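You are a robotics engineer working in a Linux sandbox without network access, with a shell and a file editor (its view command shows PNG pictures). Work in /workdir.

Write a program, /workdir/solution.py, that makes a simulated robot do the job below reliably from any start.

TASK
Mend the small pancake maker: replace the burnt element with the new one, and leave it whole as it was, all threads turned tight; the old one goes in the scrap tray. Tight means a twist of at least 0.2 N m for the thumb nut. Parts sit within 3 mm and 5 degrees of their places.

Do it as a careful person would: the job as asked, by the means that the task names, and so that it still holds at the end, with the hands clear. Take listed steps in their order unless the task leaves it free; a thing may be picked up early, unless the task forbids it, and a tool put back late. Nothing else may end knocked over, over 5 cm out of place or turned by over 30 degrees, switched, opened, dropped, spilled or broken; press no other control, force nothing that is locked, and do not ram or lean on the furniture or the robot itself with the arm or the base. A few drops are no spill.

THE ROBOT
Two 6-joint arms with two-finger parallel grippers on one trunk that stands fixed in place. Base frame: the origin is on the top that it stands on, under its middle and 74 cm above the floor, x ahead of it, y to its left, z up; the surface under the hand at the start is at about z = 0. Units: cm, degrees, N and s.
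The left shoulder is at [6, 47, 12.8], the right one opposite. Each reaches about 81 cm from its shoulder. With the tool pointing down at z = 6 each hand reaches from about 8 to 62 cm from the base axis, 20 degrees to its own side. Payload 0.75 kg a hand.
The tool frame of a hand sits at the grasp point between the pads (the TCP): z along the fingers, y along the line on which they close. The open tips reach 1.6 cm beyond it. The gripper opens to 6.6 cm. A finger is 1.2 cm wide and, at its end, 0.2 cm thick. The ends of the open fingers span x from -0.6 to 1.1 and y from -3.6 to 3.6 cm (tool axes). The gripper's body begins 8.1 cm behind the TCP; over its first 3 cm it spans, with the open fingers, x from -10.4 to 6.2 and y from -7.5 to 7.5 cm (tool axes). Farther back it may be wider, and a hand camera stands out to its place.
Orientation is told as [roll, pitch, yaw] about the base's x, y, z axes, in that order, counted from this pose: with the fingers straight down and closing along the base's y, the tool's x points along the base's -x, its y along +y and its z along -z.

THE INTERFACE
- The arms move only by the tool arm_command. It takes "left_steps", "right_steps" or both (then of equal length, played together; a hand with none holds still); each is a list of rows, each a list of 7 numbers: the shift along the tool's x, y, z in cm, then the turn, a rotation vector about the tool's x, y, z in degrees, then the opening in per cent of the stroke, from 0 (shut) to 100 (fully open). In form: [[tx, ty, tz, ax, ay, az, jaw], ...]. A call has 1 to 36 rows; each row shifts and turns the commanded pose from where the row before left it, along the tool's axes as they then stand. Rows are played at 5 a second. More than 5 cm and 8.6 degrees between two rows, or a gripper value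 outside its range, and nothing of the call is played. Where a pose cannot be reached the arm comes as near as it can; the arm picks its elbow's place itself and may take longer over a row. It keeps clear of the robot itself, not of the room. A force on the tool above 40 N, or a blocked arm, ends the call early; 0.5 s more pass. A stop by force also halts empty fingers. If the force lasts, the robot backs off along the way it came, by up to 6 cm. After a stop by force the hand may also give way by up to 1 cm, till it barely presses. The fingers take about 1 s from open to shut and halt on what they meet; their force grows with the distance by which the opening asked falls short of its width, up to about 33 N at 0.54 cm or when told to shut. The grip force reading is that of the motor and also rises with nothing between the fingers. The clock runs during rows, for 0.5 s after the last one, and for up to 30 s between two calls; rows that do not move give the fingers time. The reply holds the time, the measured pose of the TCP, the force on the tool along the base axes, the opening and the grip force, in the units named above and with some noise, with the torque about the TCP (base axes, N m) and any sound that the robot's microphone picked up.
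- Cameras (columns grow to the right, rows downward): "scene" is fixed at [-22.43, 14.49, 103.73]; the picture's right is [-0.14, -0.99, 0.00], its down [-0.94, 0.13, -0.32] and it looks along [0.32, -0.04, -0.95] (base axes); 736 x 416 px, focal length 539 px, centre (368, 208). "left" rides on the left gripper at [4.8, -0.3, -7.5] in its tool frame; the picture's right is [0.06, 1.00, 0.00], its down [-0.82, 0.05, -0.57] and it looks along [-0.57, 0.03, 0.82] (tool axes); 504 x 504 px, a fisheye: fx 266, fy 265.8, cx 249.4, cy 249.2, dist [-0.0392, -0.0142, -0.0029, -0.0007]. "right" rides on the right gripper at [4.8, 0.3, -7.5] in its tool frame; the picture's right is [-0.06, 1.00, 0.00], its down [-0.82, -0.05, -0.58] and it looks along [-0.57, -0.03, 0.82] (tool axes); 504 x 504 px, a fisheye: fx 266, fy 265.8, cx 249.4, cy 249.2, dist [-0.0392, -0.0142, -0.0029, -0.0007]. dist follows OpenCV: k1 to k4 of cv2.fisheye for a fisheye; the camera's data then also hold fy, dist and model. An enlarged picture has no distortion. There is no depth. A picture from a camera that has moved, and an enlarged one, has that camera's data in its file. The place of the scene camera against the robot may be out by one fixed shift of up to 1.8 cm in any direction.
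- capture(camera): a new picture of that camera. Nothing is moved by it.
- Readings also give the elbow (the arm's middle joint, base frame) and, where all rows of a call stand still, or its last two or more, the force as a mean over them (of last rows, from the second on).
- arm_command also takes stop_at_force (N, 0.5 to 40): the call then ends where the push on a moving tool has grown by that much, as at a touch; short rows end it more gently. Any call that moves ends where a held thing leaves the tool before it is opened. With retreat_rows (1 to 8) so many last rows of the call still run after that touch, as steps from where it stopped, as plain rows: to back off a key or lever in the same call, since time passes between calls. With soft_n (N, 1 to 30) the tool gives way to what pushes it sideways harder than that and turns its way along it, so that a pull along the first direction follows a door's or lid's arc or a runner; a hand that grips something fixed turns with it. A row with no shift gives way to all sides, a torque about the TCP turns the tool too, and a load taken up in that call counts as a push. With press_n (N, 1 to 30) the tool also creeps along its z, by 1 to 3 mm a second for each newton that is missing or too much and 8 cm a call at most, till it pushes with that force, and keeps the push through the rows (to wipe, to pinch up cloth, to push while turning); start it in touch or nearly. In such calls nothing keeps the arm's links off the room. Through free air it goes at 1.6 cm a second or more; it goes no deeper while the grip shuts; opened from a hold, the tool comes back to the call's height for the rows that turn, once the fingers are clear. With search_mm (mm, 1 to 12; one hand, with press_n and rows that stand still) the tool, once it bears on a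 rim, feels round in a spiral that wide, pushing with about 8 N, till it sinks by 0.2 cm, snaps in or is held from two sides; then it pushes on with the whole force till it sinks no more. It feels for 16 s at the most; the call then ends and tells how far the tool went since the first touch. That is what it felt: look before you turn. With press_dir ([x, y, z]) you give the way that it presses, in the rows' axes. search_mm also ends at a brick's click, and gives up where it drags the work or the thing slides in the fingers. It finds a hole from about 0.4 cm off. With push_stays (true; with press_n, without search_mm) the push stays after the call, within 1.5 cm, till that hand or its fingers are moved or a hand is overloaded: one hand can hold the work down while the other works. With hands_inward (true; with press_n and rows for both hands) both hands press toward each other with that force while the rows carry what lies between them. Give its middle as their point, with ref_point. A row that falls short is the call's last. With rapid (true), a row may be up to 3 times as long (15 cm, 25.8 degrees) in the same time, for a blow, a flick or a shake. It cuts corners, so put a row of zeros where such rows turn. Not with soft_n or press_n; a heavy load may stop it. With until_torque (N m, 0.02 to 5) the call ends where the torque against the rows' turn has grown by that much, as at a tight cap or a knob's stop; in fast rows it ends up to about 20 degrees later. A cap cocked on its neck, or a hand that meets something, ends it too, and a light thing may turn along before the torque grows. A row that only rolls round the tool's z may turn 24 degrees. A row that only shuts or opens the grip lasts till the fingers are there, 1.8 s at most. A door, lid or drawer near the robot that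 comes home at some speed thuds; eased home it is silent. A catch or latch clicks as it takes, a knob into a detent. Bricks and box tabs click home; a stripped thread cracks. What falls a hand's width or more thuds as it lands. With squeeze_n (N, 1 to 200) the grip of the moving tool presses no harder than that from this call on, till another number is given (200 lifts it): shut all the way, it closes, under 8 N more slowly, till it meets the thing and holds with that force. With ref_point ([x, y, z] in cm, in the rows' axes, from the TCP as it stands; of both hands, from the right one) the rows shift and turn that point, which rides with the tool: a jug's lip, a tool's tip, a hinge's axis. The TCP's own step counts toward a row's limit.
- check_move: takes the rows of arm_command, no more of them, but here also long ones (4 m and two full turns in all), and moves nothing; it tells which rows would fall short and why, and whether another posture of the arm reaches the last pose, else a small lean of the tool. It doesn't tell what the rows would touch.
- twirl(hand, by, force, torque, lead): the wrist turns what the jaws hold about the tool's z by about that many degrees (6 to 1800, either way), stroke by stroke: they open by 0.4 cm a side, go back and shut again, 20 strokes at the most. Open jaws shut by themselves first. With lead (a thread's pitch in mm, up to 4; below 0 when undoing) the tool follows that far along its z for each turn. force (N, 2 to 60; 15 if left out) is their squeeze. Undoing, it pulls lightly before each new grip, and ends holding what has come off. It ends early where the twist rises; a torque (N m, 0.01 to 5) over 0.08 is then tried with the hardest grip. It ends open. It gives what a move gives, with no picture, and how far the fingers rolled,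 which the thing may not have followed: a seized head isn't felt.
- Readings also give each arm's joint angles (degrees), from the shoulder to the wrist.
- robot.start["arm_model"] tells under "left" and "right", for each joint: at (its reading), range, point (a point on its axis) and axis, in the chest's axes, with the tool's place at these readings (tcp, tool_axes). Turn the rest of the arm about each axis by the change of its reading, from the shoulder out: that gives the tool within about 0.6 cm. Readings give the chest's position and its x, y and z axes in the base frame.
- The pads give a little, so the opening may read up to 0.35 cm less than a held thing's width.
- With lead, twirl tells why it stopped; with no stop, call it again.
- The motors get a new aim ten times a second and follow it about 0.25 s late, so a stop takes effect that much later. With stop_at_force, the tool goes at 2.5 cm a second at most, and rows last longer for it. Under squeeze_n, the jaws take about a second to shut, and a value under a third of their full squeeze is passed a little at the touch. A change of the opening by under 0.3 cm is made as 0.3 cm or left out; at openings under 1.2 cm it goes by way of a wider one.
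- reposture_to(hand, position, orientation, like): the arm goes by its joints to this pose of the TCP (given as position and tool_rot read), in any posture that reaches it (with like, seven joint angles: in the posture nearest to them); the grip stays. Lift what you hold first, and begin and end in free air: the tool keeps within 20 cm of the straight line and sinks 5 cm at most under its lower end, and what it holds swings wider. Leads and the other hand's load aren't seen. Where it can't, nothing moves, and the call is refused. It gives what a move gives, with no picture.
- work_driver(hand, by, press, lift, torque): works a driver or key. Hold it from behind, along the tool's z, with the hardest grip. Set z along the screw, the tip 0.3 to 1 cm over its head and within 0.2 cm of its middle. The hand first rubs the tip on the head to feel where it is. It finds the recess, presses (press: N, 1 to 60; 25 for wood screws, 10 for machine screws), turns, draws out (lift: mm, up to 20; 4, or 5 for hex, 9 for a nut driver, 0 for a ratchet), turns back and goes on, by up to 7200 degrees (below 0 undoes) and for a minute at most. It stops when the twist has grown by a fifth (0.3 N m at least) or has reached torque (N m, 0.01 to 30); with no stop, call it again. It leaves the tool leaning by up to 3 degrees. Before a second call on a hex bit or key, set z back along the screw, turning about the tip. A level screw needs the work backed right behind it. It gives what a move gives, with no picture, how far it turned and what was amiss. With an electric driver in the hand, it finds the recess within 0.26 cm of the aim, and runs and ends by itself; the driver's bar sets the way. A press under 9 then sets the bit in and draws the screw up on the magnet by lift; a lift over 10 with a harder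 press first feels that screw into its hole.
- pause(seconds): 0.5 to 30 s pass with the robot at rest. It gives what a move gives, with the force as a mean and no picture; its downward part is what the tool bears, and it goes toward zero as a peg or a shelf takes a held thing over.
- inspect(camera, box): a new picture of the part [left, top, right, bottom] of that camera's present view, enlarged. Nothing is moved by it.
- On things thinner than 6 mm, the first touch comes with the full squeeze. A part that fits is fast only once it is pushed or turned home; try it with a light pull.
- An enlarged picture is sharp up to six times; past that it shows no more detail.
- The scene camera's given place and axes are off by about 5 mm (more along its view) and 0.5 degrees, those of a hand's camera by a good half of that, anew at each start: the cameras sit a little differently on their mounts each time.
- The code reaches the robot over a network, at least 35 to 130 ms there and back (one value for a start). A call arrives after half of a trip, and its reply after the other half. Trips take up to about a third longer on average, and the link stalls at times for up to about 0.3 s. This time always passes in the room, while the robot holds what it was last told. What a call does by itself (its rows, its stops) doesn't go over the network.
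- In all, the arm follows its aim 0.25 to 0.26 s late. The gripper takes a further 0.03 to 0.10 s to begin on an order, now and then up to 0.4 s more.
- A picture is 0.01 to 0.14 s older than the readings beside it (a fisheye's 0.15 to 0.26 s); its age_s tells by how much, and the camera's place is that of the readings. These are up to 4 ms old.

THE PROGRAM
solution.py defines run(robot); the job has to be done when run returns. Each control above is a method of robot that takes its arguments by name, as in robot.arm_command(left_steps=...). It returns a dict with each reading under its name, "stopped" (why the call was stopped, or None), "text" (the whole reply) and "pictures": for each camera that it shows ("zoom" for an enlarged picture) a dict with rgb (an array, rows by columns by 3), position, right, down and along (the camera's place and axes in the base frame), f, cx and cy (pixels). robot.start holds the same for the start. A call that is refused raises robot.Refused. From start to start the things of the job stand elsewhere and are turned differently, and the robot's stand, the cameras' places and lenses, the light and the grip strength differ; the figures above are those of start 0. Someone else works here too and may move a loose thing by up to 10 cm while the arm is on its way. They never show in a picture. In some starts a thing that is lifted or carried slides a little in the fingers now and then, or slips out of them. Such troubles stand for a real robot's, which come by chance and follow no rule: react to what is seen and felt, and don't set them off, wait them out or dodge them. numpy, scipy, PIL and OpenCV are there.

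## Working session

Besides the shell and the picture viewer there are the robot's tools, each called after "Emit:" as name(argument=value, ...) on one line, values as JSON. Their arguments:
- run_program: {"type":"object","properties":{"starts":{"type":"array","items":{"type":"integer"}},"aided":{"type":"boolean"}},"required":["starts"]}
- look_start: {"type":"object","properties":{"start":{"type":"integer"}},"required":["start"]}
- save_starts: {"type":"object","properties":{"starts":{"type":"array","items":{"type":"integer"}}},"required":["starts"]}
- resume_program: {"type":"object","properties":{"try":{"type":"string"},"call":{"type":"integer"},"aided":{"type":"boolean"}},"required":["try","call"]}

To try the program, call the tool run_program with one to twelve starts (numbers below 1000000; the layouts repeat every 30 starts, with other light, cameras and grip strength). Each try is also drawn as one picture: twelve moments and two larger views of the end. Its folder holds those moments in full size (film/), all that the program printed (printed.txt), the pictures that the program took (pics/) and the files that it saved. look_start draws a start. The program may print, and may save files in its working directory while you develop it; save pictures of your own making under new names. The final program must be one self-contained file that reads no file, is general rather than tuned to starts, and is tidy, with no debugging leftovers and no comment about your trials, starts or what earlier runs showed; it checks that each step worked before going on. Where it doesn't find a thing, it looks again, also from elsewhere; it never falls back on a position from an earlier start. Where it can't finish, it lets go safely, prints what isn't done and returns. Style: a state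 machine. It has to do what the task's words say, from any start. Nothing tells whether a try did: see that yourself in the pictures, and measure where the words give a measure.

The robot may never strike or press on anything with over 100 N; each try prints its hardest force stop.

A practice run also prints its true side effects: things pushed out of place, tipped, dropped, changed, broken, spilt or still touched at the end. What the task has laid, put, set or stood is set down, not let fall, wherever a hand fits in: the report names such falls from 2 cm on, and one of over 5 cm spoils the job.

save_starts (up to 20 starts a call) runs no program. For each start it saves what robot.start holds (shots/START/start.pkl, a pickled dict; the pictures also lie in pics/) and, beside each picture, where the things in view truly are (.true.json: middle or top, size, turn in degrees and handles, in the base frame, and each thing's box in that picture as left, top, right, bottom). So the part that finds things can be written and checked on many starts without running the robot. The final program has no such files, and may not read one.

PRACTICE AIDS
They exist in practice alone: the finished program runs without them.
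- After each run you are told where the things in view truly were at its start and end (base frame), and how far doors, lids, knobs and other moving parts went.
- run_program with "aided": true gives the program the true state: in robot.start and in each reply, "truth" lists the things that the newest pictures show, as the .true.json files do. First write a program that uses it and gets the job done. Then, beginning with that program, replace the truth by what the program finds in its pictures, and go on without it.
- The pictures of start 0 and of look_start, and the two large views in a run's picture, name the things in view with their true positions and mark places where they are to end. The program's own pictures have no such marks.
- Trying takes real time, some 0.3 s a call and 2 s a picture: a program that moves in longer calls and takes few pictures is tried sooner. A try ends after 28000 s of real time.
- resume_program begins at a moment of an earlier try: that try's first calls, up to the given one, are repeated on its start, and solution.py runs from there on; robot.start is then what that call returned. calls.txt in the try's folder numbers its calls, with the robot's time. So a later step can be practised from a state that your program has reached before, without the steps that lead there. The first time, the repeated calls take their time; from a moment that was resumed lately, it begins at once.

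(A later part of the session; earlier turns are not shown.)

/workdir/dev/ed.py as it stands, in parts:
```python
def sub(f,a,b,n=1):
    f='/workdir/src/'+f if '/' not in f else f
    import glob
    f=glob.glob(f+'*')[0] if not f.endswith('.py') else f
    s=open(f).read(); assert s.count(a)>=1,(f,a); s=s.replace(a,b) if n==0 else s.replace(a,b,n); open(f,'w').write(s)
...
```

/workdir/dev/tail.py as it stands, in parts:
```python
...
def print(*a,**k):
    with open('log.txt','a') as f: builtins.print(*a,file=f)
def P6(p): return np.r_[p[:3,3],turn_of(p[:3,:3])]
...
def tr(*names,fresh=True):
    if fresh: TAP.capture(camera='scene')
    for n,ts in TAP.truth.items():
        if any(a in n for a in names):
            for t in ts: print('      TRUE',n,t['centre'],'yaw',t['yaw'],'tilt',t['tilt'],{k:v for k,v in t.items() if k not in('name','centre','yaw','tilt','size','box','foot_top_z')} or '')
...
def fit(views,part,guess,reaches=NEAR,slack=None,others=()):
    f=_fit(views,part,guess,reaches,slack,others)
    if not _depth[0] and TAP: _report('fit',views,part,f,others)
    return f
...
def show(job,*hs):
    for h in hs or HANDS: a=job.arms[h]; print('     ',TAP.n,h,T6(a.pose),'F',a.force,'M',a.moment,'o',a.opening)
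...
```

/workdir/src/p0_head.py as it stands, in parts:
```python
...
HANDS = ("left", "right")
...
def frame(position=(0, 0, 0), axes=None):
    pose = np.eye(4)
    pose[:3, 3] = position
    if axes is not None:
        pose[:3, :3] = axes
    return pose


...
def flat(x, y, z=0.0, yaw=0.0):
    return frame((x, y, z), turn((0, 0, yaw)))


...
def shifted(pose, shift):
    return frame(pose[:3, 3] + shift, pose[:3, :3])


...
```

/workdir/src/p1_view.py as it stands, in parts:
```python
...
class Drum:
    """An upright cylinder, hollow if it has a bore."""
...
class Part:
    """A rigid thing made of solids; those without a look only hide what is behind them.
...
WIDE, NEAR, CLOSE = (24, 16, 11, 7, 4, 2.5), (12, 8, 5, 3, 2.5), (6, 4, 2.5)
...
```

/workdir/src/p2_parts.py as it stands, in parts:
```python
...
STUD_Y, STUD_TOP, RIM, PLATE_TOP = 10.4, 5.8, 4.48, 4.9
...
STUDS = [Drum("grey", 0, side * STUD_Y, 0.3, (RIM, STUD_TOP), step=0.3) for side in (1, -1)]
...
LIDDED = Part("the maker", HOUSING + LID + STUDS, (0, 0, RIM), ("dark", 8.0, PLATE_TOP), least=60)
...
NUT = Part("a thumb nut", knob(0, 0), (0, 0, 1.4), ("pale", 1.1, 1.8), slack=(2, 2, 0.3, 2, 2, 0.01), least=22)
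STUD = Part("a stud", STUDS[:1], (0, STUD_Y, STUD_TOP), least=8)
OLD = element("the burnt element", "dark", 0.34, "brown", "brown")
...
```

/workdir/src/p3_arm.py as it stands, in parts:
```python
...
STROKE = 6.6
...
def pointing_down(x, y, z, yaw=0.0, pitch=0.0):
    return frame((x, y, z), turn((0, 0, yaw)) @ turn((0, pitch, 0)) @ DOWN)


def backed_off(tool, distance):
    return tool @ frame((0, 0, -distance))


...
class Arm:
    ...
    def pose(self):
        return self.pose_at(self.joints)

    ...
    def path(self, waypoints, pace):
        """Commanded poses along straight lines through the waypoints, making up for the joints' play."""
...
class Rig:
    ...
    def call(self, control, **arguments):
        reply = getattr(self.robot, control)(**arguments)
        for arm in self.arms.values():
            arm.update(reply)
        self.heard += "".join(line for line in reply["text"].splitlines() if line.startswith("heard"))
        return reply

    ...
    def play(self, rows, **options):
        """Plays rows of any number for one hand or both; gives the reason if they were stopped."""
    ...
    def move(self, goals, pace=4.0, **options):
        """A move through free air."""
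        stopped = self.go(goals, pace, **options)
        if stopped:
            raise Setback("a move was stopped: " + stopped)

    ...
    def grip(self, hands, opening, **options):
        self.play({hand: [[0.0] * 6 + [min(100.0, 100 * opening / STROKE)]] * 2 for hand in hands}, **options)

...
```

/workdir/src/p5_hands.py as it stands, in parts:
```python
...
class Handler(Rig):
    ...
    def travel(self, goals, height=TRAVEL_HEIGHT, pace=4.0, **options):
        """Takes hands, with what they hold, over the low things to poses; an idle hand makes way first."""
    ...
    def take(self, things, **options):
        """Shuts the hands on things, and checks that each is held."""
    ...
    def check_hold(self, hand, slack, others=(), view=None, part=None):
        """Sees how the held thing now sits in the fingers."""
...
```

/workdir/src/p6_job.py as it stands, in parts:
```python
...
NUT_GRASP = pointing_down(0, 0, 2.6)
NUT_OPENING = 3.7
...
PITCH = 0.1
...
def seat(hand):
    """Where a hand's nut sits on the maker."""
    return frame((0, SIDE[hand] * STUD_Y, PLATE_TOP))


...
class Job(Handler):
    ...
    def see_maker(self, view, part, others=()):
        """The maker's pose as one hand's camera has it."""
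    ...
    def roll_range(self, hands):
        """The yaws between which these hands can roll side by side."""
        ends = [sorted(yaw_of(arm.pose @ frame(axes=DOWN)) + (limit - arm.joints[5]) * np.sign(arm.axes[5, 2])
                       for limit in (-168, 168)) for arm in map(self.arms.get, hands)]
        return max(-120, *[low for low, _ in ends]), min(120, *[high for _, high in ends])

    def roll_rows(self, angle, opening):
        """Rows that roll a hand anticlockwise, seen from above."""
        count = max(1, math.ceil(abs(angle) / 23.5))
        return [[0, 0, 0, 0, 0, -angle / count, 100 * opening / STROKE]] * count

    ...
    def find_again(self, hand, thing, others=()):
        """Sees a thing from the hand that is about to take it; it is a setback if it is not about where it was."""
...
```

```bash
cd /workdir && cat src/p4*.py src/p5*.py dev/tail.py /tmp/t.py
```

```text
# ---------------------------------------------------------------- the room

BODY_HEIGHT = 10.0
GRIPPER_BODY = np.array([[5.5, 0, -9, 2.5], [0, 6, -9.5, 2.2], [0, -6, -9.5, 2.2], [-8.5, 0, -10, 2.2], [0, 0, -10, 4]])
PLATE_AREA = np.array([[0, 0, 0, 8.6]] + [[x, side * y, 0, 1.7] for side in (1, -1)
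                                          for x, y in ((0, 10), (0, 12), (-1, HANDLE_Y), (1, HANDLE_Y))])
MAKER_AREA = np.r_[PLATE_AREA, [[-8, 2, 0, 2], [-8, -2, 0, 2], [8, 0, 0, 1.8]]]
ELEMENT_AREA = np.array([[0, 0, 3.6, 6.0]])
NUT_AREA = np.array([[0, 0, 0, 2.6]])
TRAY_AREA = np.array([[x, y, 0, 3.5] for x in (-5.2, 0, 5.2) for y in (-5.6, 0, 5.6)])


def discs(area, poses):
    """The discs (x, y, radius) that an area of balls covers on the table, at a pose or at each of many."""
    middles = area[:, :3] @ np.swapaxes(poses[..., :2, :3], -1, -2) + poses[..., None, :2, 3]
    return np.concatenate([middles, np.broadcast_to(area[:, 3:], middles.shape[:-1] + (1,))], axis=-1)


def gap_between(own, others):
    distance = np.linalg.norm(own[..., None, :2] - others[:, :2], axis=-1)
    return (distance - own[..., None, 2] - others[:, 2]).min(axis=(-1, -2))


class Room:
    """What the pictures have shown to be free: the table's top, and the air over the low things."""

    def __init__(self, views, low):
        table = self.seen_free(views, 0.0, ["table"])
        air = self.seen_free(views, BODY_HEIGHT, ["table", "yellow", "card"]) | table | low
        self.table, self.air = self.distances(table), self.distances(air)

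    @staticmethod
    def seen_free(views, height, looks):
        free = np.zeros(GRID.shape[:2], np.uint8)
        for view in views:
            layers = [view.from_above(look, height) for look in looks]
            shown = (sum(values for values, _ in layers) > 0.6) & layers[0][1]
            free |= cv2.morphologyEx(shown.astype(np.uint8), cv2.MORPH_OPEN, np.ones((5, 5), np.uint8))
        return cv2.morphologyEx(free, cv2.MORPH_CLOSE, np.ones((3, 3), np.uint8))

    @staticmethod
    def distances(free):
        """For each cell the distance to the nearest one that is not free; negative inside those."""
        free[[0, -1]] = free[:, [0, -1]] = 0
        return GRID_STEP * (cv2.distanceTransform(free, cv2.DIST_L2, 5) - cv2.distanceTransform(1 - free, cv2.DIST_L2, 5))

    @staticmethod
    def gap(distances, own):
        cells = np.clip(np.round((own[..., :2] - GRID[0, 0]) / GRID_STEP).astype(int), 0, np.array(GRID.shape[:2]) - 1)
        return (distances[cells[..., 0], cells[..., 1]] - own[..., 2]).min(axis=-1)

    def space(self, area, poses, taken):
        """How much room is left round an area set on the table, where the discs in taken are not free either."""
        own = discs(area, poses)
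        return np.minimum(self.gap(self.table, own), gap_between(own, taken))

    def crowding(self, area, poses):
        """A cost for coming near to tall things."""
        return np.maximum(0.0, 1.5 - self.gap(self.air, discs(area, poses))) ** 2


# ---------------------------------------------------------------- handling things

TRAVEL_HEIGHT = 11.0
LOOKOUTS = [(14, 17, 20), (24, 6, 22), (14, 6, 22), (30, 22, 22), (24, 40, 22), (-2, 20, 22)]


class Thing:
    """A loose part: where it was last seen and, while it is held, how it sits in the hand."""

    def __init__(self, part, width, area, pose=None):
        self.part, self.width, self.area, self.pose = part, width, area, pose
        self.hand = self.grip = None


def best_of(fits):
    return max((found for found in fits if found and found.good), key=lambda found: found.merit, default=None)


def other(hand):
    return HANDS[hand == "left"]


class Handler(Rig):
    """Moves the hands about the table, and finds, takes up and sets down things."""

    def __init__(self, robot):
        super().__init__(robot)
        self.room = None
        self.loads = {}

    def rest(self, hand):
        return self.arms[hand].eased(pointing_down(19, 27 * SIDE[hand], 16, -45 * SIDE[hand]))

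    def way(self, hand, start, goal, height, area=GRIPPER_BODY):
        """Waypoints up to a height, across and down, keeping as clear of tall things as can be; and their cost."""
        arm = self.arms[hand]
        first, last = arm.eased(raised(start, height)), arm.eased(raised(goal, height))
        if self.room is None:
            return [first, last, goal], 0.0
        middle = (first[:3, 3] + last[:3, 3]) / 2
        detours = [[], [frame(first[:3, 3], last[:3, :3])], [frame(last[:3, 3], first[:3, :3])]]
        detours += [[frame(middle + 6 * turn((0, 0, side))[0], end[:3, :3])] for side in range(0, 360, 90) for end in (first, last)]
        unavoidable, ways = self.room.crowding(area, np.array([first, last])).max(), []
        for detour in detours:
            across = [first, *map(arm.eased, detour), last]
            passed = np.concatenate([arm.between(a, b) for a, b in zip(across, across[1:])])
            cost = self.room.crowding(area, passed).max() + 3 * max(0, *[arm.elbow_out(pose) for pose in passed[::2]]) ** 2
            ways.append((across + [goal], cost + 0.3 * len(detour)))
            if cost < unavoidable + 0.3:
                break
        return min(ways, key=lambda way: way[1])

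    def travel(self, goals, height=TRAVEL_HEIGHT, pace=4.0, **options):
        """Takes hands, with what they hold, over the low things to poses; an idle hand makes way first."""
        for hand in HANDS:
            if hand not in goals and hand not in self.loads and self.miss(hand, self.rest(hand)) > 5.0:
                self.move({hand: self.way(hand, self.arms[hand].pose, self.rest(hand), TRAVEL_HEIGHT)[0]}, rest=0)
        routes = {}
        for hand, goal in goals.items():
            load, area = self.loads.get(hand), GRIPPER_BODY
            if load:
                area = np.r_[area, np.column_stack([apply(load.grip, load.area[:, :3]), load.area[:, 3]])]
            if self.miss(hand, goal) > 2.0:
                routes[hand] = self.way(hand, self.arms[hand].pose, goal, height, area)[0]
            else:
                routes[hand] = [goal]
        self.move(routes, pace, **options)

    def locate(self, part, last=None, region=True):
        """Looks for a part, first from over its last place and then from all over the table."""
        lookouts = [(hand, pointing_down(x, y * SIDE[hand], z, 0, 25)) for x, y, z in LOOKOUTS for hand in HANDS[::-1]]
        if last is not None:
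            lookouts.sort(key=lambda lookout: length((lookout[1] - last)[:2, 3]))
        for hand, lookout in lookouts:
            if hand not in self.loads:
                self.travel({hand: self.arms[hand].eased(lookout)}, rest=2, opening=STROKE)
                found = search(self.look(hand), part, region)
                if found:
                    return found.pose
        raise Setback(part.name + " is not to be seen")

    def take(self, things, **options):
        """Shuts the hands on things, and checks that each is held."""
        self.grip(things, 0, **options)
        for hand, thing in things.items():
            arm = self.arms[hand]
            if not arm.holds(thing.width):
                raise Setback(f"the fingers did not close on {thing.part.name} as they should")
            thing.hand, thing.grip = hand, inverse(arm.pose) @ thing.pose
            self.loads[hand] = thing

    def let_go(self, hands):
        self.play({hand: [[0.0] * 6 + [100 * min(STROKE, self.arms[hand].opening + 1.4) / STROKE]] * 2 for hand in hands})
        for hand in list(hands):
            self.drop_from_books(hand)

    def drop_from_books(self, hand):
        thing = self.loads.pop(hand, None)
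        if thing:
            thing.pose, thing.hand = self.arms[hand].pose @ thing.grip, None

    def check_hold(self, hand, slack, others=(), view=None, part=None):
        """Sees how the held thing now sits in the fingers."""
        thing = self.loads[hand]
        view, part = view or self.look(hand), part or thing.part
        found = fit([view], part, view.tool @ thing.grip, NEAR, slack, others)
        if not found.good:
            found = fit([view], part, view.tool @ thing.grip, WIDE, 3 * np.array(slack), others)
        if not self.arms[hand].holds(thing.width):
            raise Setback(thing.part.name + " has slipped out")
        if found.good:
            thing.grip = inverse(view.tool) @ found.pose
        return view

    def tool_for(self, hand, pose):
        """Where a hand must be for the thing that it holds to have a pose."""
        return pose @ inverse(self.loads[hand].grip)

    def height_over(self, hand, place):
        return (inverse(place) @ self.arms[hand].pose @ self.loads[hand].grip)[2, 3]

    def let_down(self, hand, place, heights):
        """Lowers the held thing over a place, step by step; tells whether it got as far as it should."""
        for height in heights:
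            self.move({hand: self.tool_for(hand, shifted(place, height * UP))}, 0.2, rest=2)
            print("down", height, P6(inverse(place) @ self.arms[hand].pose @ self.loads[hand].grip), self.arms[hand].force)
            if self.height_over(hand, place) > height + 0.25:
                return False
        return True

    def feel_way(self, hand, place, height):
        """Feels round with the held thing where it has caught on a rim; tells whether it sank to a height."""
        down = -self.arms[hand].pose[2, :3]
        self.play({hand: [[0.0] * 7] * 2}, press_n=8, search_mm=3, press_dir=down.tolist())
        return self.height_over(hand, place) < height

    def back_off(self, hands, distance=4.0):
        self.move({hand: self.arms[hand].eased(backed_off(self.arms[hand].pose, distance)) for hand in hands}, 3.0, rest=0)
# ---- dev tail
import pickle,time,glob,os,sys,traceback,io
np.set_printoptions(precision=2,suppress=True,linewidth=200)
import builtins
def print(*a,**k):
    with open('log.txt','a') as f: builtins.print(*a,file=f)
def P6(p): return np.r_[p[:3,3],turn_of(p[:3,:3])]
def T6(p): return np.r_[p[:3,3],turn_of(p[:3,:3]@DOWN)]
class Tap:
    def __init__(s,robot,n=0): s.r=robot; s.start=robot.start; s.n=n; s.truth={}; s.t=robot.start.get('t',0); s.last=robot.start; s.note(robot.start)
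    def note(s,r):
        k={}
        for t in r.get('truth') or []:
            if 'centre' in t: k.setdefault(t['name'],[]).append(t)
        s.truth.update(k)
    def __getattr__(s,name):
        f=getattr(s.r,name)
        def g(**k):
            try: r=f(**k)
            except s.r.Refused as e: print('REFUSED',name,e); raise
            s.n+=1; s.note(r); s.t=r.get('t',s.t)
            if 'left_position' in r:
                s.last=r
                extra=[l for l in r['text'].split('\n') if any(w in l for w in('heard','reach','short','clear of'))]
                if DEV.get('v') or r.get('stopped') or extra:
                    hs=[h for h in HANDS if k.get(h+'_steps') or k.get('hand')==h] or HANDS
                    print(f'   [{s.n} {s.t:.1f}]',name,max(len(k.get(h+'_steps',[])) for h in HANDS),{a:b for a,b in k.items() if 'steps' not in a},*[f"{h[0]}:{r[h+'_position']} F{r[h+'_ft_force']} M{r[h+'_moment']} o{r[h+'_opening']}" for h in hs],(r.get('stopped') or '')[:90],[e[:110] for e in extra] or '')
                if name in('twirl',) or 'search_mm' in k or 'until_torque' in k and DEV.get('v'): print('      ',[l for l in r['text'].split('\n') if not l.startswith(('left_','right_','chest','t:'))])
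            return r
        return g if callable(f) and name!='Refused' else f
def _named(): return {k:v for k,v in globals().items() if isinstance(v,Part)}
class Pk(pickle.Pickler):
    def persistent_id(s,o):
        if isinstance(o,Tap): return 'robot'
        if isinstance(o,Part): return next((k for k,v in _named().items() if v is o),None)
        if isinstance(o,type) and globals().get(o.__name__) is o and o.__module__==Part.__module__: return 'class '+o.__name__
class Up(pickle.Unpickler):
    def persistent_load(s,i): return s.tap if i=='robot' else globals()[i.split()[-1]]
def dump(o,f):
    with open(f,'wb') as fh: Pk(fh).dump(o)
def load(f,tap=None):
    u=Up(open(f,'rb')); u.tap=tap; return u.load()
TAP=None; FITS=[]
def tr(*names,fresh=True):
    if fresh: TAP.capture(camera='scene')
    for n,ts in TAP.truth.items():
        if any(a in n for a in names):
            for t in ts: print('      TRUE',n,t['centre'],'yaw',t['yaw'],'tilt',t['tilt'],{k:v for k,v in t.items() if k not in('name','centre','yaw','tilt','size','box','foot_top_z')} or '')
def draw(view,items,k=2):
    im=cv2.resize(np.clip(view.rgb-6,0,255).astype(np.uint8)[...,::-1]*(0.7+0.3*(view.valid[...,None]>0)).astype(np.float32),None,fx=k,fy=k,interpolation=cv2.INTER_CUBIC).clip(0,255).astype(np.uint8)
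    im=np.ascontiguousarray(im)
    for model,pose,o in items:
        P,O,L=model.outline(apply(inverse(pose),view.pose[:3,3]),[(a.solids,inverse(pose)@b) for a,b in o])
        if not len(P): continue
        px=view.project(apply(pose,P)); n=unit(view.project(apply(pose,P+.02*O))-px); f,c,u=find_edges(view,px,n,L,2.5,model.faint)
        for p,ff,cc,uu in zip(px,f,c,u):
            if uu: cv2.circle(im,tuple(int(v) for v in ((p+.5)*k-.5)*16),20,(0,255,0) if cc>.2 and abs(ff)<1.5 else (255,0,255),-1,cv2.LINE_AA,4)
    return im
_fit,_search,_depth=fit,search,[0]
def _report(kind,views,part,f,others=()):
    name=next((k for k,v in _named().items() if v is part),type(part).__name__)
    if f is None: print(f'   ({TAP.n}) {kind} {name}: none'); return
    print(f'   ({TAP.n}) {kind} {name}: {P6(f.pose)} mid {apply(f.pose,part.middle)} share {f.share:.2f} n {f.count}'+('' if f.good else ' BAD'))
    if DEV.get('draw','1')=='1':
        os.makedirs('fits',exist_ok=True); FITS.append(0)
        cv2.imwrite(f'fits/{TAP.n:03d}_{len(FITS):03d}_{name}.jpg',draw(views[-1],[(part,f.pose,others)]),[1,85])
def fit(views,part,guess,reaches=NEAR,slack=None,others=()):
    f=_fit(views,part,guess,reaches,slack,others)
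    if not _depth[0] and TAP: _report('fit',views,part,f,others)
    return f
def search(view,part,*a,**k):
    _depth[0]+=1
    try: f=_search(view,part,*a,**k)
    finally: _depth[0]-=1
    if TAP: _report('search',[view],part,f)
    return f
def show(job,*hs):
    for h in hs or HANDS: a=job.arms[h]; print('     ',TAP.n,h,T6(a.pose),'F',a.force,'M',a.moment,'o',a.opening)
def mapimg(job,f='map.png'):
    ims=[]
    for d in(job.room.table,job.room.air):
        im=np.where(d[...,None]>0,np.uint8([90,160,90]),np.uint8([40,40,40])).astype(np.uint8); im=cv2.resize(im,None,fx=3,fy=3,interpolation=0)
        for (x,y,r) in job.taken(): cv2.circle(im,(int((y+60)*6),int((x+25)*6)),int(r*6),(0,255,255),1)
        ims.append(im[::-1,::-1])
    cv2.imwrite(f,np.hstack(ims))
_step=Job.step
class Halt(BaseException): pass
def step(job,state):
    print(f'== {state} at call {TAP.n} t {TAP.t:.0f}'); dump((job,state),f'ck_{TAP.n:03d}_{state}.pkl')
    if DEV.get('stop')==state: raise Halt
    if 'dev_'+state in globals(): return globals()['dev_'+state](job)
    nxt=_step(job,state)
    if state=='plan_places': mapimg(job)
    if TAP.truth and DEV.get('tr'): tr('maker','plate','nut','element')
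    return nxt
Job.step=step
def run(robot):
    global TAP
    if 'ck' in DEV:
        f=glob.glob('/workdir/runs/%03d_*/ck_*%s*.pkl'%(int(DEV['ck'].split(':')[0]),DEV['ck'].split(':')[1]))[0]
        TAP=Tap(robot,int(os.path.basename(f)[3:6])); job,state=load(f,TAP); print('resumed',f); job.__dict__.setdefault('heard','')
        if 'left_position' in robot.start:
            for a in job.arms.values(): a.update(robot.start); a.upper_arm=length(a.points[2]-a.shoulder)
    else: TAP=Tap(robot); job,state=Job(TAP),'survey'
    t0=time.time()
    try: job.run(DEV.get('state',state))
    except Halt: pass
    except Exception: print(traceback.format_exc()); builtins.print(traceback.format_exc()[-400:])
    builtins.print('END',TAP.n); print('END call',TAP.n,'t',TAP.t,'real',round(time.time()-t0))
_go=Rig.go
def go(s,goals,pace=4.0,rest=1,opening=None,**o):
    pre={h:(s.arms[h].joints.copy(),s.arms[h].play.copy(),s.arms[h].path(g if isinstance(g,list) else [g],pace)[1:]) for h,g in goals.items()}
    st=_go(s,goals,pace,rest,opening,**o)
    with open('moves.txt','a') as f:
        for h,(j0,p0,(j1,p1)) in pre.items(): f.write(repr((TAP.n,h,pace,rest,bool(st),h in getattr(s,'loads',{}),*[np.round(v,3).tolist() for v in(j0,p0,j1,p1,s.arms[h].joints)]))+'\n')
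    return st
Rig.go=go
def dev_fit_nuts(self):
    hands=HANDS
    G=lambda h: flat(*self.nuts[h].pose[:3,3])@NUT_GRASP
    self.travel({h:backed_off(G(h),4.5) for h in hands},rest=2,opening=STROKE)
    for h in hands: self.nuts[h].pose=flat(*self.nuts[h].pose[:2,3]); self.find_again(h,self.nuts[h])
    tr('nut')
    self.settle({h:backed_off(G(h),2.4) for h in hands},0.15,opening=NUT_OPENING+.5); self.settle({h:G(h) for h in hands},pace=1.0); show(self)
    self.take({h:self.nuts[h] for h in hands},squeeze_n=200)
    self.travel({h:self.maker@seat(h)@frame((2.2,0,0))@backed_off(NUT_GRASP,1.9) for h in hands},9.3,3.0,rest=2)
    st={}
    for h in hands:
        print('grip',P6(self.nuts[h].grip))
        view=self.check_hold(h,(0.2,0.2,0.15,.5,.5,0.01)); print('grip',P6(self.nuts[h].grip))
        o=[(NUT,view.tool@self.nuts[h].grip)]
        maker=self.see_maker(view,LIDDED,o)
        g=maker@frame((0,(SIDE[h]-1)*STUD_Y,0)); f=fit([view],STUD,g,CLOSE,(0.15,0.15,0.02,.1,.1,.01),o+[(Part('',LID,(0,0,0)),maker)])
        st[h]=apply(f.pose,(0,STUD_Y,PLATE_TOP)); print('stud',st[h],'model',apply(g,(0,STUD_Y,PLATE_TOP)))
    tr('nut','maker')
    def tool(h,d):
        T=pointing_down(0,0,0); return shifted(T,st[h]+d-(T@self.nuts[h].grip)[:3,3])
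    def rel(): return [ (self.arms[h].pose@self.nuts[h].grip)[:3,3]-st[h] for h in hands]
    for dx,dy in eval(DEV['V']):
        print('OFFSET',dx,dy)
        for z in(1.5,1.2,0.95,0.7,0.4):
            self.move({h:tool(h,np.array([dx,dy,z])) for h in hands},0.4,rest=2)
            print(' z',z,*rel(),[self.arms[h].force[2] for h in hands])
        tr('nut')
        for h in hands: self.check_hold(h,(0.2,0.2,0.15,3,3,0.01)); print('grip',P6(self.nuts[h].grip))
    return 'next'
```

```bash
cd /workdir && cat src/p6*.py
```

```text
# ---------------------------------------------------------------- the job

SURVEY_POSES = [(-4, 13, 18, 30), (0, 14, 12, 75), (3, 11, 12, -20)]
UNCALIBRATED = (2, 2, 1, 4, 4, 6)
ON_THE_SPOT = (0.5, 0.5, 0.25, 0.7, 0.7, 1.5)
NUT_GRASP = pointing_down(0, 0, 2.6)
NUT_OPENING = 3.7
UNDO_ANGLE = 2320.0
PITCH = 0.1
PLATE_GRASP = frame((2.3, HANDLE_Y + 0.14, HANDLE_BOTTOM + 2.08), turn((-8, 0, 0)) @ turn((0, 8, 0)) @ DOWN)
HOLES = np.array([[0, STUD_Y, RIM], [0, -STUD_Y, RIM]])
PLATE_SAG, PLATE_LIFT = 3.0, 3.6
PLATE_WATCH = pointing_down(1, -13, 13.5)
PLATE_IN_HAND, PLATE_LYING = (0.3, 0.1, 0.25, 6, 6, 2), (1, 0.3, 0.1, 0.2, 0.2, 2)
ELEMENT_GRASPS = [frame((0, 0, 3.7), turn((0, -lean, 0))) @ flat(0, 0, 0, flip) @ pointing_down(0.35, 0, 1.35)
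                  for flip in (0, 180) for lean in (0, 11, 22)]
IN_HAND = (0.4, 0.2, 0.4, 2, 5, 2)
RELAY_COST = 12.0
SETBACKS_PER_STATE, SETBACKS_IN_ALL = 6, 20


def seat(hand):
    """Where a hand's nut sits on the maker."""
    return frame((0, SIDE[hand] * STUD_Y, PLATE_TOP))


def about(point, vector):
    """A turn about a point."""
    return frame(point, turn(vector)) @ inverse(frame(point))


def drooping(angle):
    """The plate with its far end hanging lower than the handle by which it is held."""
    return about((0, HANDLE_Y, 4.2), (angle, 0, 0))


def upright(pose):
    """The pose stood flat on the table."""
    return flat(*pose[:2, 3], 0, yaw_of(pose))


def facing(pose, yaw=0.0):
    """Of the two poses of a part that is nearly the same when turned half round, the one nearer to a yaw."""
    return pose if abs(wrap(yaw_of(pose) - yaw)) <= 90 else pose @ flat(0, 0, 0, 180)


class Job(Handler):
    """The state machine: each state is a method that does one step, checks it and names the next."""

    def __init__(self, robot):
        super().__init__(robot)
        self.first_shots = [Shot(arm, robot.start["pictures"][hand]) for hand, arm in self.arms.items()]
        self.maker = self.tray = self.relay = self.plate_place = None
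        self.socket_turn = np.eye(4)
        self.nuts = {hand: Thing(NUT, NUT_WIDTH, NUT_AREA) for hand in HANDS}
        self.plate = Thing(PLATE, HANDLE_WIDTH, PLATE_AREA)
        self.old, self.new = (Thing(part, BLOCK_WIDTH, ELEMENT_AREA) for part in (OLD, NEW))
        self.threaded = {hand: UNDO_ANGLE for hand in HANDS}
        self.nut_places = {}

    def run(self, state="survey"):
        setbacks = []
        while state:
            try:
                state = self.step(state)
            except (Setback, self.robot.Refused) as trouble:
                print(f"{state}: {trouble}")
                setbacks.append(state)
                if setbacks.count(state) >= SETBACKS_PER_STATE or len(setbacks) >= SETBACKS_IN_ALL:
                    return
                self.recover()

    def step(self, state):
        return getattr(self, state)()

    def recover(self):
        for hand, arm in self.arms.items():
            if hand in self.loads and not arm.holds(self.loads[hand].width):
                self.drop_from_books(hand)
        empty = [hand for hand in HANDS if hand not in self.loads]
        if empty:
            self.let_go(empty)
            self.go({hand: self.arms[hand].eased(raised(self.arms[hand].pose, TRAVEL_HEIGHT)) for hand in empty}, 2.0)

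    # ------------------------------------------------------------ looking round

    def survey(self):
        """Finds the maker, and learns from it where the hands and their cameras truly are."""
        scenes = [self.robot.start["pictures"]["scene"]]

        def shoot_from(goals):
            self.move({hand: self.arms[hand].eased(goal) for hand, goal in goals.items()}, 4.5, rest=2, opening=STROKE)
            scenes.append(self.robot.capture(camera="scene")["pictures"]["scene"])
            return [self.shoot(hand) for hand in HANDS]

        shots = shoot_from({hand: pointing_down(14, 17 * SIDE[hand], 20, 0, 25) for hand in HANDS})
        found = best_of(search(shot.view(), MAKER, slack=UNCALIBRATED) for shot in shots)
        maker = facing(upright(found.pose if found else self.locate(MAKER)))
        for x, y, z, yaw in SURVEY_POSES:
            shots += shoot_from({hand: maker @ pointing_down(x, y * SIDE[hand], z, -yaw * SIDE[hand]) for hand in HANDS})
        for arm in self.arms.values():
            self.calibrate_camera([shot for shot in shots if shot.arm is arm])
        for reaches in (WIDE, NEAR):
            fits = [fit([shot.view()], MAKER, maker, reaches, UNCALIBRATED) for shot in shots]
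            sightings = [(shot, found) for shot, found in zip(shots, fits) if found.good]
            if len({shot.arm for shot, _ in sightings}) < 2:
                raise Setback("the maker is not seen well enough")
            maker = self.calibrate_arms(sightings, maker)
        if min(sum(shot.arm is arm for shot, _ in sightings) for arm in self.arms.values()) < 3:
            raise Setback("the maker is not seen well enough")
        self.maker = maker
        views = [shot.view() for shot in shots[:4] + self.first_shots]
        scenes = [View(scene, camera_pose(scene)) for scene in scenes]
        found = best_of(search(scene, MAKER, around(maker, 4), (2, 2, 0.1, 0.1, 0.1, 2)) for scene in scenes[:2])
        for scene in scenes:
            scene.pose = shifted(scene.pose, (maker - found.pose)[:3, 3] if found else 0)
        self.room = Room(views + scenes + [shot.view() for shot in shots[4:]], around(maker, 10.5))
        elsewhere = ~around(maker, 14)
        for thing, part in ((None, TRAY), (self.new, NEW)):
            found = best_of(search(view, part, elsewhere) for view in views[1::2])
            pose = found.pose if found else self.locate(part, region=elsewhere)
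            if thing:
                thing.pose = pose
            else:
                self.tray = upright(pose)
        return "plan_places"

    def taken(self, without=None):
        """The discs of the table that the known things stand on."""
        things = [thing for thing in (self.plate, self.old, self.new, *self.nuts.values())
                  if thing is not without and thing.pose is not None and not thing.hand]
        return np.vstack([discs(MAKER_AREA, self.maker), discs(TRAY_AREA, self.tray)]
                         + [discs(thing.area, thing.pose) for thing in things])

    def effort(self, hand, tool):
        return self.arms[hand].strain(tool) + self.room.crowding(GRIPPER_BODY, tool)

    def plan_places(self):
        """Chooses free places on the table for the plate and the nuts, leaving one for passing an element on."""
        self.old.pose = self.maker
        taken = self.taken()
        passing = self.plan_move(self.old, self.tray_places())[2]
        if length((passing - self.tray)[:2, 3]) > 3:
            taken = np.r_[taken, discs(ELEMENT_AREA + [0, 0, 0, 1], passing)]
        start = self.maker @ PLATE_GRASP
        places = np.array([flat(x, y, -HANDLE_BOTTOM, yaw_of(self.maker) + yaw) for x, y in GRID[::3, ::3].reshape(-1, 2)
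                           for yaw in range(-120, 121, 15) if y > -5])
        costs = 4 * np.maximum(0, 2.0 - self.room.space(PLATE_AREA, places, taken)) ** 2
        costs += 0.03 * np.linalg.norm((places @ frame((0, -HANDLE_Y, 0)) - self.maker @ frame((0, -HANDLE_Y, 0)))[:, :2, 3], axis=1)
        costs += 0.03 * np.linalg.norm((places @ PLATE_GRASP - start)[:, :2, 3], axis=1)
        near = np.argsort(costs)[:1500]
        costs[near] += [self.effort("left", place @ PLATE_GRASP) for place in places[near]]
        near = near[np.argsort(costs[near])[:12]]
        area = np.column_stack([apply(inverse(PLATE_GRASP), PLATE_AREA[:, :3]), PLATE_AREA[:, 3]])
        costs[near] += [self.way("left", start, place @ PLATE_GRASP, TRAVEL_HEIGHT, area)[1] for place in places[near]]
        self.plate_place = places[near[costs[near].argmin()]]
        print("plate place", P6(self.plate_place), costs[near], "passing", P6(passing))
        taken = np.r_[taken, discs(PLATE_AREA, self.plate_place), discs(NUT_AREA, self.plate_place @ PLATE_GRASP)]
        for hand in HANDS:
            stud = self.maker @ seat(hand)
            places = np.array([flat(x, y) for x, y in GRID[around(stud, 16)][::2] if SIDE[hand] * (y - stud[1, 3]) > -1])
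            costs = 4 * np.maximum(0, 1.2 - self.room.space(NUT_AREA, places, taken)) ** 2
            costs += 0.2 * np.linalg.norm((places - stud)[:, :2, 3], axis=1)
            near = np.argsort(costs)[:150]
            costs[near] += [self.effort(hand, place @ NUT_GRASP) for place in places[near]]
            self.nut_places[hand] = places[near[costs[near].argmin()]]
            print("nut place", P6(self.nut_places[hand]), costs[near].min())
        return "undo_nuts"

    def see_maker(self, view, part, others=()):
        """The maker's pose as one hand's camera has it."""
        found = fit([view], part, self.maker, NEAR, ON_THE_SPOT, others)
        if not found.good:
            found = best_of([fit([view], part, self.maker, WIDE, others=others), search(view, part, around(self.maker, 14))])
        if not found:
            self.maker = facing(upright(self.locate(part, self.maker)))
            raise Setback("the maker was not where it had been")
        moved = length((found.pose - self.maker)[:2, 3])
        self.maker = facing(upright(found.pose))
        if moved > 1.5:
            raise Setback("the maker has moved")
        return facing(found.pose)

    # ------------------------------------------------------------ the nuts

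    def roll_range(self, hands):
        """The yaws between which these hands can roll side by side."""
        ends = [sorted(yaw_of(arm.pose @ frame(axes=DOWN)) + (limit - arm.joints[5]) * np.sign(arm.axes[5, 2])
                       for limit in (-168, 168)) for arm in map(self.arms.get, hands)]
        return max(-120, *[low for low, _ in ends]), min(120, *[high for _, high in ends])

    def roll_rows(self, angle, opening):
        """Rows that roll a hand anticlockwise, seen from above."""
        count = max(1, math.ceil(abs(angle) / 23.5))
        return [[0, 0, 0, 0, 0, -angle / count, 100 * opening / STROKE]] * count

    def come_over_nuts(self, hands):
        """Brings the open hands over the nuts on the maker, and sees where these are."""
        self.travel({hand: backed_off(self.maker @ seat(hand) @ NUT_GRASP, 3.3) for hand in hands}, rest=2, opening=STROKE)
        for hand in hands:
            view = self.look(hand)
            maker = self.see_maker(view, MAKER)
            rise = PITCH * (UNDO_ANGLE - self.threaded[hand]) / 360
            found = fit([view], NUT, shifted(maker @ seat(hand), rise * UP), CLOSE, (0.3, 0.3, 0.05, 0.5, 0.5, 0.01))
            if not found.good:
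                raise Setback("a nut is not seen on its stud")
            self.nuts[hand].pose = found.pose

    def undo_nuts(self):
        """Unscrews the nuts, stroke by stroke, and lifts those that have come free."""
        hands = [hand for hand in HANDS if self.threaded[hand] > 0]
        self.come_over_nuts(hands)
        low, high = self.roll_range(hands)
        grasps = {hand: self.nuts[hand].pose @ flat(0, 0, 0, low - yaw_of(self.nuts[hand].pose)) @ NUT_GRASP for hand in hands}
        self.settle({hand: backed_off(grasp, 2.2) for hand, grasp in grasps.items()}, pace=3.0, opening=NUT_OPENING + 0.5)
        self.settle(grasps, opening=NUT_OPENING)
        left_to_turn = min(self.threaded[hand] for hand in hands)
        angle = (left_to_turn - 1) % (high - low) + 1
        while True:
            self.take({hand: self.nuts[hand] for hand in hands}, squeeze_n=200)
            rows = self.roll_rows(angle, 0)
            left_to_turn -= angle
            if left_to_turn > 1:
                jaw = 100 * NUT_OPENING / STROKE
                rows += [[0] * 6 + [jaw], [0, 0, -PITCH * angle / 360, 0, 0, 0, jaw]] + self.roll_rows(-angle, NUT_OPENING)
            stopped = self.play({hand: rows for hand in hands})
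            for hand in hands:
                self.threaded[hand] = max(1.0, self.threaded[hand] - angle)
            if stopped:
                raise Setback("a stroke was stopped: " + stopped)
            if left_to_turn <= 1:
                break
            angle = high - low
        for hand in hands:
            start = self.arms[hand].pose
            if self.go({hand: shifted(start, 1.0 * UP)}, 0.35, stop_at_force=8):
                self.go({hand: start}, 0.5)
                self.let_go([hand])
                self.threaded[hand] = 180.0
            else:
                self.threaded[hand] = 0.0
        return "park_nuts"

    def park_nuts(self):
        """Stands the nuts that are in the hands on the table."""
        hands = [hand for hand in HANDS if hand in self.loads]
        empty = [hand for hand in HANDS if hand not in self.loads]
        if empty:
            self.back_off(empty)
        if hands:
            self.move({hand: pointing_down(*self.arms[hand].pose[:2, 3], 9.3) for hand in hands}, 3.0, rest=2)
            for hand in hands:
                self.check_hold(hand, (0.2, 0.2, 0.2, 3, 3, 0.01))
            self.travel({hand: self.nut_places[hand] @ backed_off(NUT_GRASP, 0.8) for hand in hands}, 9.3, 3.0)
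            self.move({hand: shifted(self.arms[hand].pose, -((self.arms[hand].pose @ self.nuts[hand].grip)[2, 3] + 0.05) * UP)
                       for hand in hands}, 0.5)
            self.let_go(hands)
            self.back_off(hands)
        return "undo_nuts" if any(self.threaded.values()) else "take_plate_off"

    # ------------------------------------------------------------ the plate

    def find_again(self, hand, thing, others=()):
        """Sees a thing from the hand that is about to take it; it is a setback if it is not about where it was."""
        view, last = self.look(hand), thing.pose
        found = fit([view], thing.part, last, NEAR, others=others)
        if not found.good or found.share < 0.72:
            found = best_of([found, fit([view], thing.part, last, WIDE, others=others), search(view, thing.part, around(last, 14))])
        thing.pose = found.pose if found else self.locate(thing.part, last)
        if thing is self.plate:
            thing.pose = facing(thing.pose, yaw_of(last))
        change = inverse(last) @ thing.pose
        if not found or length(apply(change, thing.part.middle) - thing.part.middle) > 2.0 or length(turn_of(change[:3, :3])) > 15:
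            raise Setback(thing.part.name + " is not where it was")
        return view

    def take_plate(self):
        """Has the plate level in the left hand, held deep by its handle, close beside the strap."""
        arm, plate = self.arms["left"], self.plate
        if not plate.hand:
            self.travel({"left": backed_off(plate.pose @ PLATE_GRASP, 5.8)}, rest=2, opening=STROKE)
            view = self.find_again("left", plate, [(BASE, self.maker)])
            for level in (0.0, -HANDLE_BOTTOM):
                if tilt_of(plate.pose) < 5 and abs(plate.pose[2, 3] - level) < 1.2:
                    plate.pose = fit([view], PLATE, shifted(upright(plate.pose), level * UP), NEAR, PLATE_LYING, [(BASE, self.maker)]).pose
            grasp = raised(plate.pose @ PLATE_GRASP, 1.9)
            beside = shifted(grasp, plate.pose[:3, 0])
            self.settle({"left": shifted(beside, 3.2 * UP)}, 0.15, opening=HANDLE_WIDTH + 1.2)
            self.move({"left": shifted(beside, 0.35 * UP)}, 1.0)
            self.move({"left": [shifted(grasp, 0.35 * UP), grasp]}, 0.3, rest=2); show(self, "left")
            self.take({"left": plate}, squeeze_n=200)
            self.check_hold("left", PLATE_LYING, [(BASE, self.maker)])
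            print("grip", T6(inverse(plate.grip)))
            lying = arm.pose @ plate.grip
            plate.grip = plate.grip @ drooping(PLATE_SAG)
            self.move({"left": [self.tool_for("left", shifted(lying, height * UP)) for height in (0.4, 3.0)]}, 0.4, rest=2); tr("plate", "maker")
        for _ in range(3):
            self.check_hold("left", PLATE_IN_HAND, [(BASE, self.maker)], part=PLATE_HELD)
            held = arm.pose @ plate.grip
            print("grip", T6(inverse(plate.grip)), arm.opening)
            self.move({"left": self.tool_for("left", shifted(upright(held), max(held[2, 3], PLATE_LIFT) * UP))}, 0.8, rest=2); tr("plate")
            if tilt_of(held) < 2.0:
                break

    def take_plate_off(self):
        """Lifts the plate off the studs and lays it aside."""
        self.plate.pose = self.maker if self.plate.pose is None else self.plate.pose
        self.take_plate()
        self.travel({"left": self.tool_for("left", shifted(self.plate_place, 1.5 * UP))}, self.arms["left"].pose[2, 3], 1.8, rest=2)
        self.check_hold("left", PLATE_IN_HAND, part=PLATE_HELD); tr("plate")
        self.lay_plate(self.plate_place)
        return "scrap_old"

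    def lay_plate(self, place):
        """Lets the plate down till it bears, takes its weight off the wrist and lets go."""
        self.move({"left": [raised(self.tool_for("left", pose), 2.0) for pose in (place, place @ drooping(PLATE_SAG))]}, 0.4); tr("plate"); show(self, "left")
        self.let_go(["left"])
        beside = shifted(self.arms["left"].pose, 0.6 * place[:3, 0] + 0.2 * UP)
        self.move({"left": [beside, self.arms["left"].eased(shifted(beside, 4.0 * UP))]}, 2.0, rest=0)
        self.plate.pose = place

    def watch_plate(self, makers, views=None):
        """Sees from both hands how the held plate lies to the maker, which each of them has seen before."""
        views = views or {hand: self.look(hand) for hand in HANDS}
        views["right"].pose = makers["left"] @ inverse(makers["right"]) @ views["right"].pose
        tool = views["left"].tool
        found = fit(list(views.values()), PLATE_HELD, tool @ self.plate.grip, NEAR, PLATE_IN_HAND, [(BASE, makers["left"])])
        if not found.good or not self.arms["left"].holds(HANDLE_WIDTH):
            raise Setback("the plate is not seen over the maker")
        self.plate.grip = inverse(tool) @ found.pose
        print("rel", P6(inverse(makers["left"]) @ found.pose), "holes", (apply(inverse(makers["left"]) @ found.pose, HOLES) - HOLES).ravel())
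        return apply(inverse(makers["left"]) @ found.pose, HOLES) - HOLES

    def put_plate_on(self):
        """Brings the plate back and lets its holes down over the studs, while the right hand watches the far one."""
        self.take_plate()
        self.travel({"left": self.tool_for("left", self.maker @ frame((2.0, 0, PLATE_LIFT))), "right": self.maker @ PLATE_WATCH},
                    self.arms["left"].pose[2, 3], 1.8, rest=2)
        views = {hand: self.look(hand) for hand in HANDS}
        held = views["left"].tool @ self.plate.grip
        makers = {hand: self.see_maker(views[hand], BASE, [(PLATE, held)]) for hand in HANDS[::-1]}
        maker = makers["left"]
        self.watch_plate(makers, views)
        for heights in [(2.3, 1.8)] + [(1.7,)] * 4:
            for height in heights:
                self.move({"left": self.tool_for("left", shifted(maker, height * UP))}, 0.4, rest=2)
                self.watch_plate(makers)
            self.let_down("left", maker, (1.5, 1.2, 0.8))
            if self.watch_plate(makers)[:, 2].max() < 1.1:
                self.lay_plate(maker); tr("plate", "maker")
                return "set_nuts_on"
        raise Setback("the plate does not go over the studs")

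    # ------------------------------------------------------------ the elements

    def fetch_element(self, thing, goals):
        """Has an element in a hand, clear of where it lay; gives that hand and the place to take the element to."""
        hand, grasp, place = self.plan_move(thing, goals)
        if not thing.hand:
            arm, others = self.arms[hand], [(BASE, self.maker)]
            hover = arm.eased(backed_off(thing.pose @ grasp, 6.0))
            self.travel({hand: hover}, rest=2, opening=STROKE)
            view = self.find_again(hand, thing, others)
            self.settle({hand: backed_off(thing.pose @ grasp, 2.8)}, 0.15, opening=BLOCK_WIDTH + 1.4, rest=2)
            found = fit([view, self.look(hand)], thing.part, thing.pose, CLOSE, others=others)
            if not found.good:
                raise Setback(thing.part.name + " is not where it was")
            thing.pose = found.pose
            self.settle({hand: thing.pose @ grasp}, pace=1.0)
            self.take({hand: thing}, squeeze_n=200)
            self.move({hand: [shifted(arm.pose, 1.6 * UP), arm.eased(shifted(arm.pose, 3.0 * UP))]}, 0.6, rest=2)
        self.check_hold(hand, IN_HAND, [(BASE, self.maker)])
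        return hand, place

    def lay_element(self, hand, place):
        """Sets the element in a hand down on its pins."""
        self.travel({hand: self.tool_for(hand, shifted(place, 1.0 * UP))}, 10.0, 3.0, rest=2)
        self.check_hold(hand, IN_HAND)
        self.move({hand: self.tool_for(hand, shifted(place, -0.1 * UP))}, 0.5)
        self.let_go([hand])
        self.back_off([hand])

    def scrap_old(self):
        """Pulls the burnt element and brings it to the tray, by way of the table if one hand can't reach both."""
        hand, place = self.fetch_element(self.old, self.tray_places())
        self.lay_element(hand, place)
        return "fit_new" if length((place - self.tray)[:2, 3]) < 3 else "scrap_old"

    def fit_new(self):
        """Brings the new element to the maker, by way of the table if one hand can't reach both."""
        hand, place = self.fetch_element(self.new, [self.maker @ self.socket_turn])
        if length((place - self.maker)[:2, 3]) < 3:
            return "plug_in"
        self.lay_element(hand, place)
        return "fit_new"

    def plug_in(self):
        """Lines the new element's pins up with the socket, lets them in and lets go."""
        hand = self.new.hand
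        if not hand:
            return "fit_new"
        self.travel({hand: self.tool_for(hand, shifted(self.maker @ self.socket_turn, 3.0 * UP))}, 10.5, 3.0, rest=2)
        for height in (2.2, 1.7, 1.4):
            view = self.look(hand)
            home = self.see_maker(view, BASE, [(NEW, view.tool @ self.new.grip)]) @ self.socket_turn
            self.check_hold(hand, (0.2, 0.1, 0.2, 1, 3, 1), [(BASE, self.maker)], view, NEW_INSIDE)
            print("rel", P6(inverse(home) @ view.tool @ self.new.grip))
            self.move({hand: self.tool_for(hand, shifted(home, height * UP))}, 0.4, rest=2)
        if not self.let_down(hand, home, (1.0, 0.6)) and not self.feel_way(hand, home, 0.7):
            raise Setback("the pins do not go into the socket")
        self.let_down(hand, home, (0.3,))
        self.let_go([hand])
        self.back_off([hand], 3.5)
        self.presser = hand
        return "press_home"

    def press_home(self):
        """Presses on the element's block with the fingertips till it snaps in."""
        hand = self.presser
        arm = self.arms[hand]
        yaw = min((0, 180), key=lambda yaw: length(turn_of((inverse(arm.pose) @ self.maker @ pointing_down(0, 0, 0, yaw))[:3, :3])))
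        press = flat(0, 0, 0, yaw) @ pointing_down(0.35, 0, 6.5)
        snapped = False
        for force in (28, 33, 38, None):
            self.travel({hand: self.maker @ backed_off(press, 2.0)}, rest=2, opening=STROKE)
            view = self.look(hand)
            maker = self.see_maker(view, BASE, [(NEW, self.maker @ self.socket_turn)])
            found = fit([view], NEW_INSIDE, shifted(maker @ self.socket_turn, 0.1 * UP), CLOSE, (0.1, 0.1, 0.3, 2, 2, 2), [(BASE, maker)])
            proud = (inverse(maker) @ found.pose)[2, 3]
            print("proud", proud); tr("new")
            if not found.good or proud > 0.8:
                self.new.pose = self.locate(NEW, self.maker)
                return "fit_new"
            if snapped or force is None and proud < 0.1:
                self.back_off([hand])
                return "put_plate_on"
            if force is None:
                raise Setback("the new element does not snap in")
            self.move({hand: maker @ backed_off(press, 1.2)}, 1.0, opening=2.0, rest=3)
            self.move({hand: maker @ press}, 0.3)
            self.heard = ""
            for _ in range(6):
                self.go({hand: shifted(arm.pose, -0.03 * min(force - arm.force[2], 16) * UP)}, 0.2, rest=2)
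                show(self, hand)
                snapped = "snap" in self.heard
                if snapped or arm.force[2] > force - 1:
                    break

    def tray_places(self):
        return [self.tray @ flat(0, 0, TRAY_FLOOR, yaw) @ ON_ITS_PINS for yaw in range(0, 360, 30)]

    def plan_move(self, thing, goals):
        """The hand, the grasp and the place for an element's next move: to a goal, or to where the other hand can take it on."""
        def efforts(hand, poses, grasps=ELEMENT_GRASPS):
            return np.array([[self.effort(hand, pose @ grasp) for grasp in grasps] for pose in poses])

        spots = np.array([flat(x, y) for x, y in GRID[::2, ::2].reshape(-1, 2)
                          if all(length(arm.shoulder[:2] - (x, y)) < 62 for arm in self.arms.values())])
        cramp = 4 * np.maximum(0, 2.0 - self.room.space(ELEMENT_AREA, spots, self.taken(thing))) ** 2
        roomy = np.argsort(cramp + 0.02 * np.abs(spots[:, 1, 3]))[:30]
        stops = [spot @ flat(0, 0, 0, yaw) @ ON_ITS_PINS for spot in spots[roomy] for yaw in range(0, 360, 45)]
        plans = []
        for hand in [thing.hand] if thing.hand else HANDS:
            grasps = [inverse(thing.grip)] if thing.hand else ELEMENT_GRASPS
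            taking = 0 if thing.hand else efforts(hand, [thing.pose])
            handing_on = (efforts(other(hand), stops) + efforts(other(hand), goals).min(axis=0)).min(axis=1)
            extra = np.r_[np.zeros(len(goals)), RELAY_COST + handing_on + np.repeat(cramp[roomy], 8)]
            costs = taking + efforts(hand, goals + stops, grasps) + extra[:, None]
            place, grasp = np.unravel_index(costs.argmin(), costs.shape)
            plans.append((costs.min(), hand, grasps[grasp], (goals + stops)[place]))
        print("plans", [(round(p[0], 1), p[1], P6(p[3])) for p in plans])
        return min(plans, key=lambda plan: plan[0])[1:]


def run(robot):
    Job(robot).run()
```

```bash
cd /workdir && cat dev/ed.py build.py show.sh && cat > /tmp/e.py <<'EOF'
import sys; sys.path.insert(0,'dev')
from ed import *
sub('p2','''STUD = Part("a stud", STUDS[:1], (0, STUD_Y, STUD_TOP), least=8)''','''STUD = Part("a stud", [Drum("pale", 0, 0, 0.29, (0, STUD_TOP - PLATE_TOP - 0.04), step=0.15)], (0, 0, 0.5), least=8)''')
EOF
python3 /tmp/e.py; cat > /tmp/t.py <<'EOF'
def dev_fit_nuts(self):
    hands=HANDS
    G=lambda h: flat(*self.nuts[h].pose[:3,3])@NUT_GRASP
    self.travel({h:backed_off(G(h),4.5) for h in hands},rest=2,opening=STROKE)
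    for h in hands: self.nuts[h].pose=flat(*self.nuts[h].pose[:2,3]); self.find_again(h,self.nuts[h])
    tr('nut')
    self.move({h:backed_off(G(h),2.4) for h in hands},1.5,opening=NUT_OPENING+.5); self.move({h:G(h) for h in hands},pace=0.8,rest=2); show(self)
    self.take({h:self.nuts[h] for h in hands},squeeze_n=200)
    self.travel({h:self.maker@seat(h)@frame((2.2,0,0))@backed_off(NUT_GRASP,1.9) for h in hands},9.3,3.0,rest=2)
    st={}
    for h in hands:
        print('grip',P6(self.nuts[h].grip))
        view=self.check_hold(h,(0.2,0.2,0.15,.5,.5,0.01)); print('grip',P6(self.nuts[h].grip))
        o=[(NUT,view.tool@self.nuts[h].grip)]
        maker=self.see_maker(view,LIDDED,o)
        g=maker@seat(h); f=fit([view],STUD,g,CLOSE,(0.15,0.15,0.02,.1,.1,.01),o)
        st[h]=f.pose[:3,3]; print('stud',st[h],'model',g[:3,3])
    tr('nut','maker')
    def tool(h,d):
        T=pointing_down(0,0,0); return shifted(T,st[h]+d-(T@self.nuts[h].grip)[:3,3])
    def rel(): return [ (self.arms[h].pose@self.nuts[h].grip)[:3,3]-st[h] for h in hands]
    for z in(1.5,1.2,0.95,0.7,0.4):
        self.move({h:tool(h,np.array([0,0,z])) for h in hands},0.4,rest=2)
        print(' z',z,*rel(),[self.arms[h].force[2] for h in hands])
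    tr('nut')
    low,high=self.roll_range(hands); print(low,high)
    angle=-low; total=0
    while total<1800:
        self.grip(hands,0)
        self.play({h:self.roll_rows(-angle,0) for h in hands}); show(self); total+=angle
        jaw=100*NUT_OPENING/STROKE
        rows=[[0]*6+[jaw],[0,0,PITCH*angle/360,0,0,0,jaw]]+self.roll_rows(high-low,NUT_OPENING)
        self.play({h:rows for h in hands}); print('total',total); tr('nut')
        angle=high-low
    return 'tighten'
def dev_tighten(self):
    for h in HANDS:
        self.call('twirl',hand=h,by=720,lead=1,torque=0.35); show(self); tr('nut')
    raise Halt
EOF
python3 build.py ck=36:fit_nuts v=0 /tmp/t.py
```

```text
def sub(f,a,b,n=1):
    f='/workdir/src/'+f if '/' not in f else f
    import glob
    f=glob.glob(f+'*')[0] if not f.endswith('.py') else f
    s=open(f).read(); assert s.count(a)>=1,(f,a); s=s.replace(a,b) if n==0 else s.replace(a,b,n); open(f,'w').write(s)
def block(f,start,end,new):
    import glob
    f=glob.glob('/workdir/src/'+f+'*')[0]; s=open(f).read(); i=s.index(start); j=s.index(end,i+1) if end else len(s)
    open(f,'w').write(s[:i]+new+s[j:])
import sys,glob
src=''.join(open(f).read() for f in sorted(glob.glob('/workdir/src/p*.py')))
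if len(sys.argv)>1:
    src+='\n\nDEV='+repr(dict(a.split('=') for a in sys.argv[1:] if '=' in a))+'\n'+open('/workdir/dev/tail.py').read()
    for a in sys.argv[1:]:
        if a.endswith('.py'): src+='\n'+open(a).read()
compile(src,'solution.py','exec')
open('/workdir/solution.py','w').write(src); print('built',src.count('\n'),'lines')
#!/bin/bash
# usage: show.sh RUNPREFIX [grep pattern] [max lines] [width]
for d in /workdir/runs/$1*/; do echo "# $(basename $d)"; grep -E "${2:-.}" $d/log.txt | cut -c1-${4:-170} | head -${3:-70}; done
built 1637 lines
```

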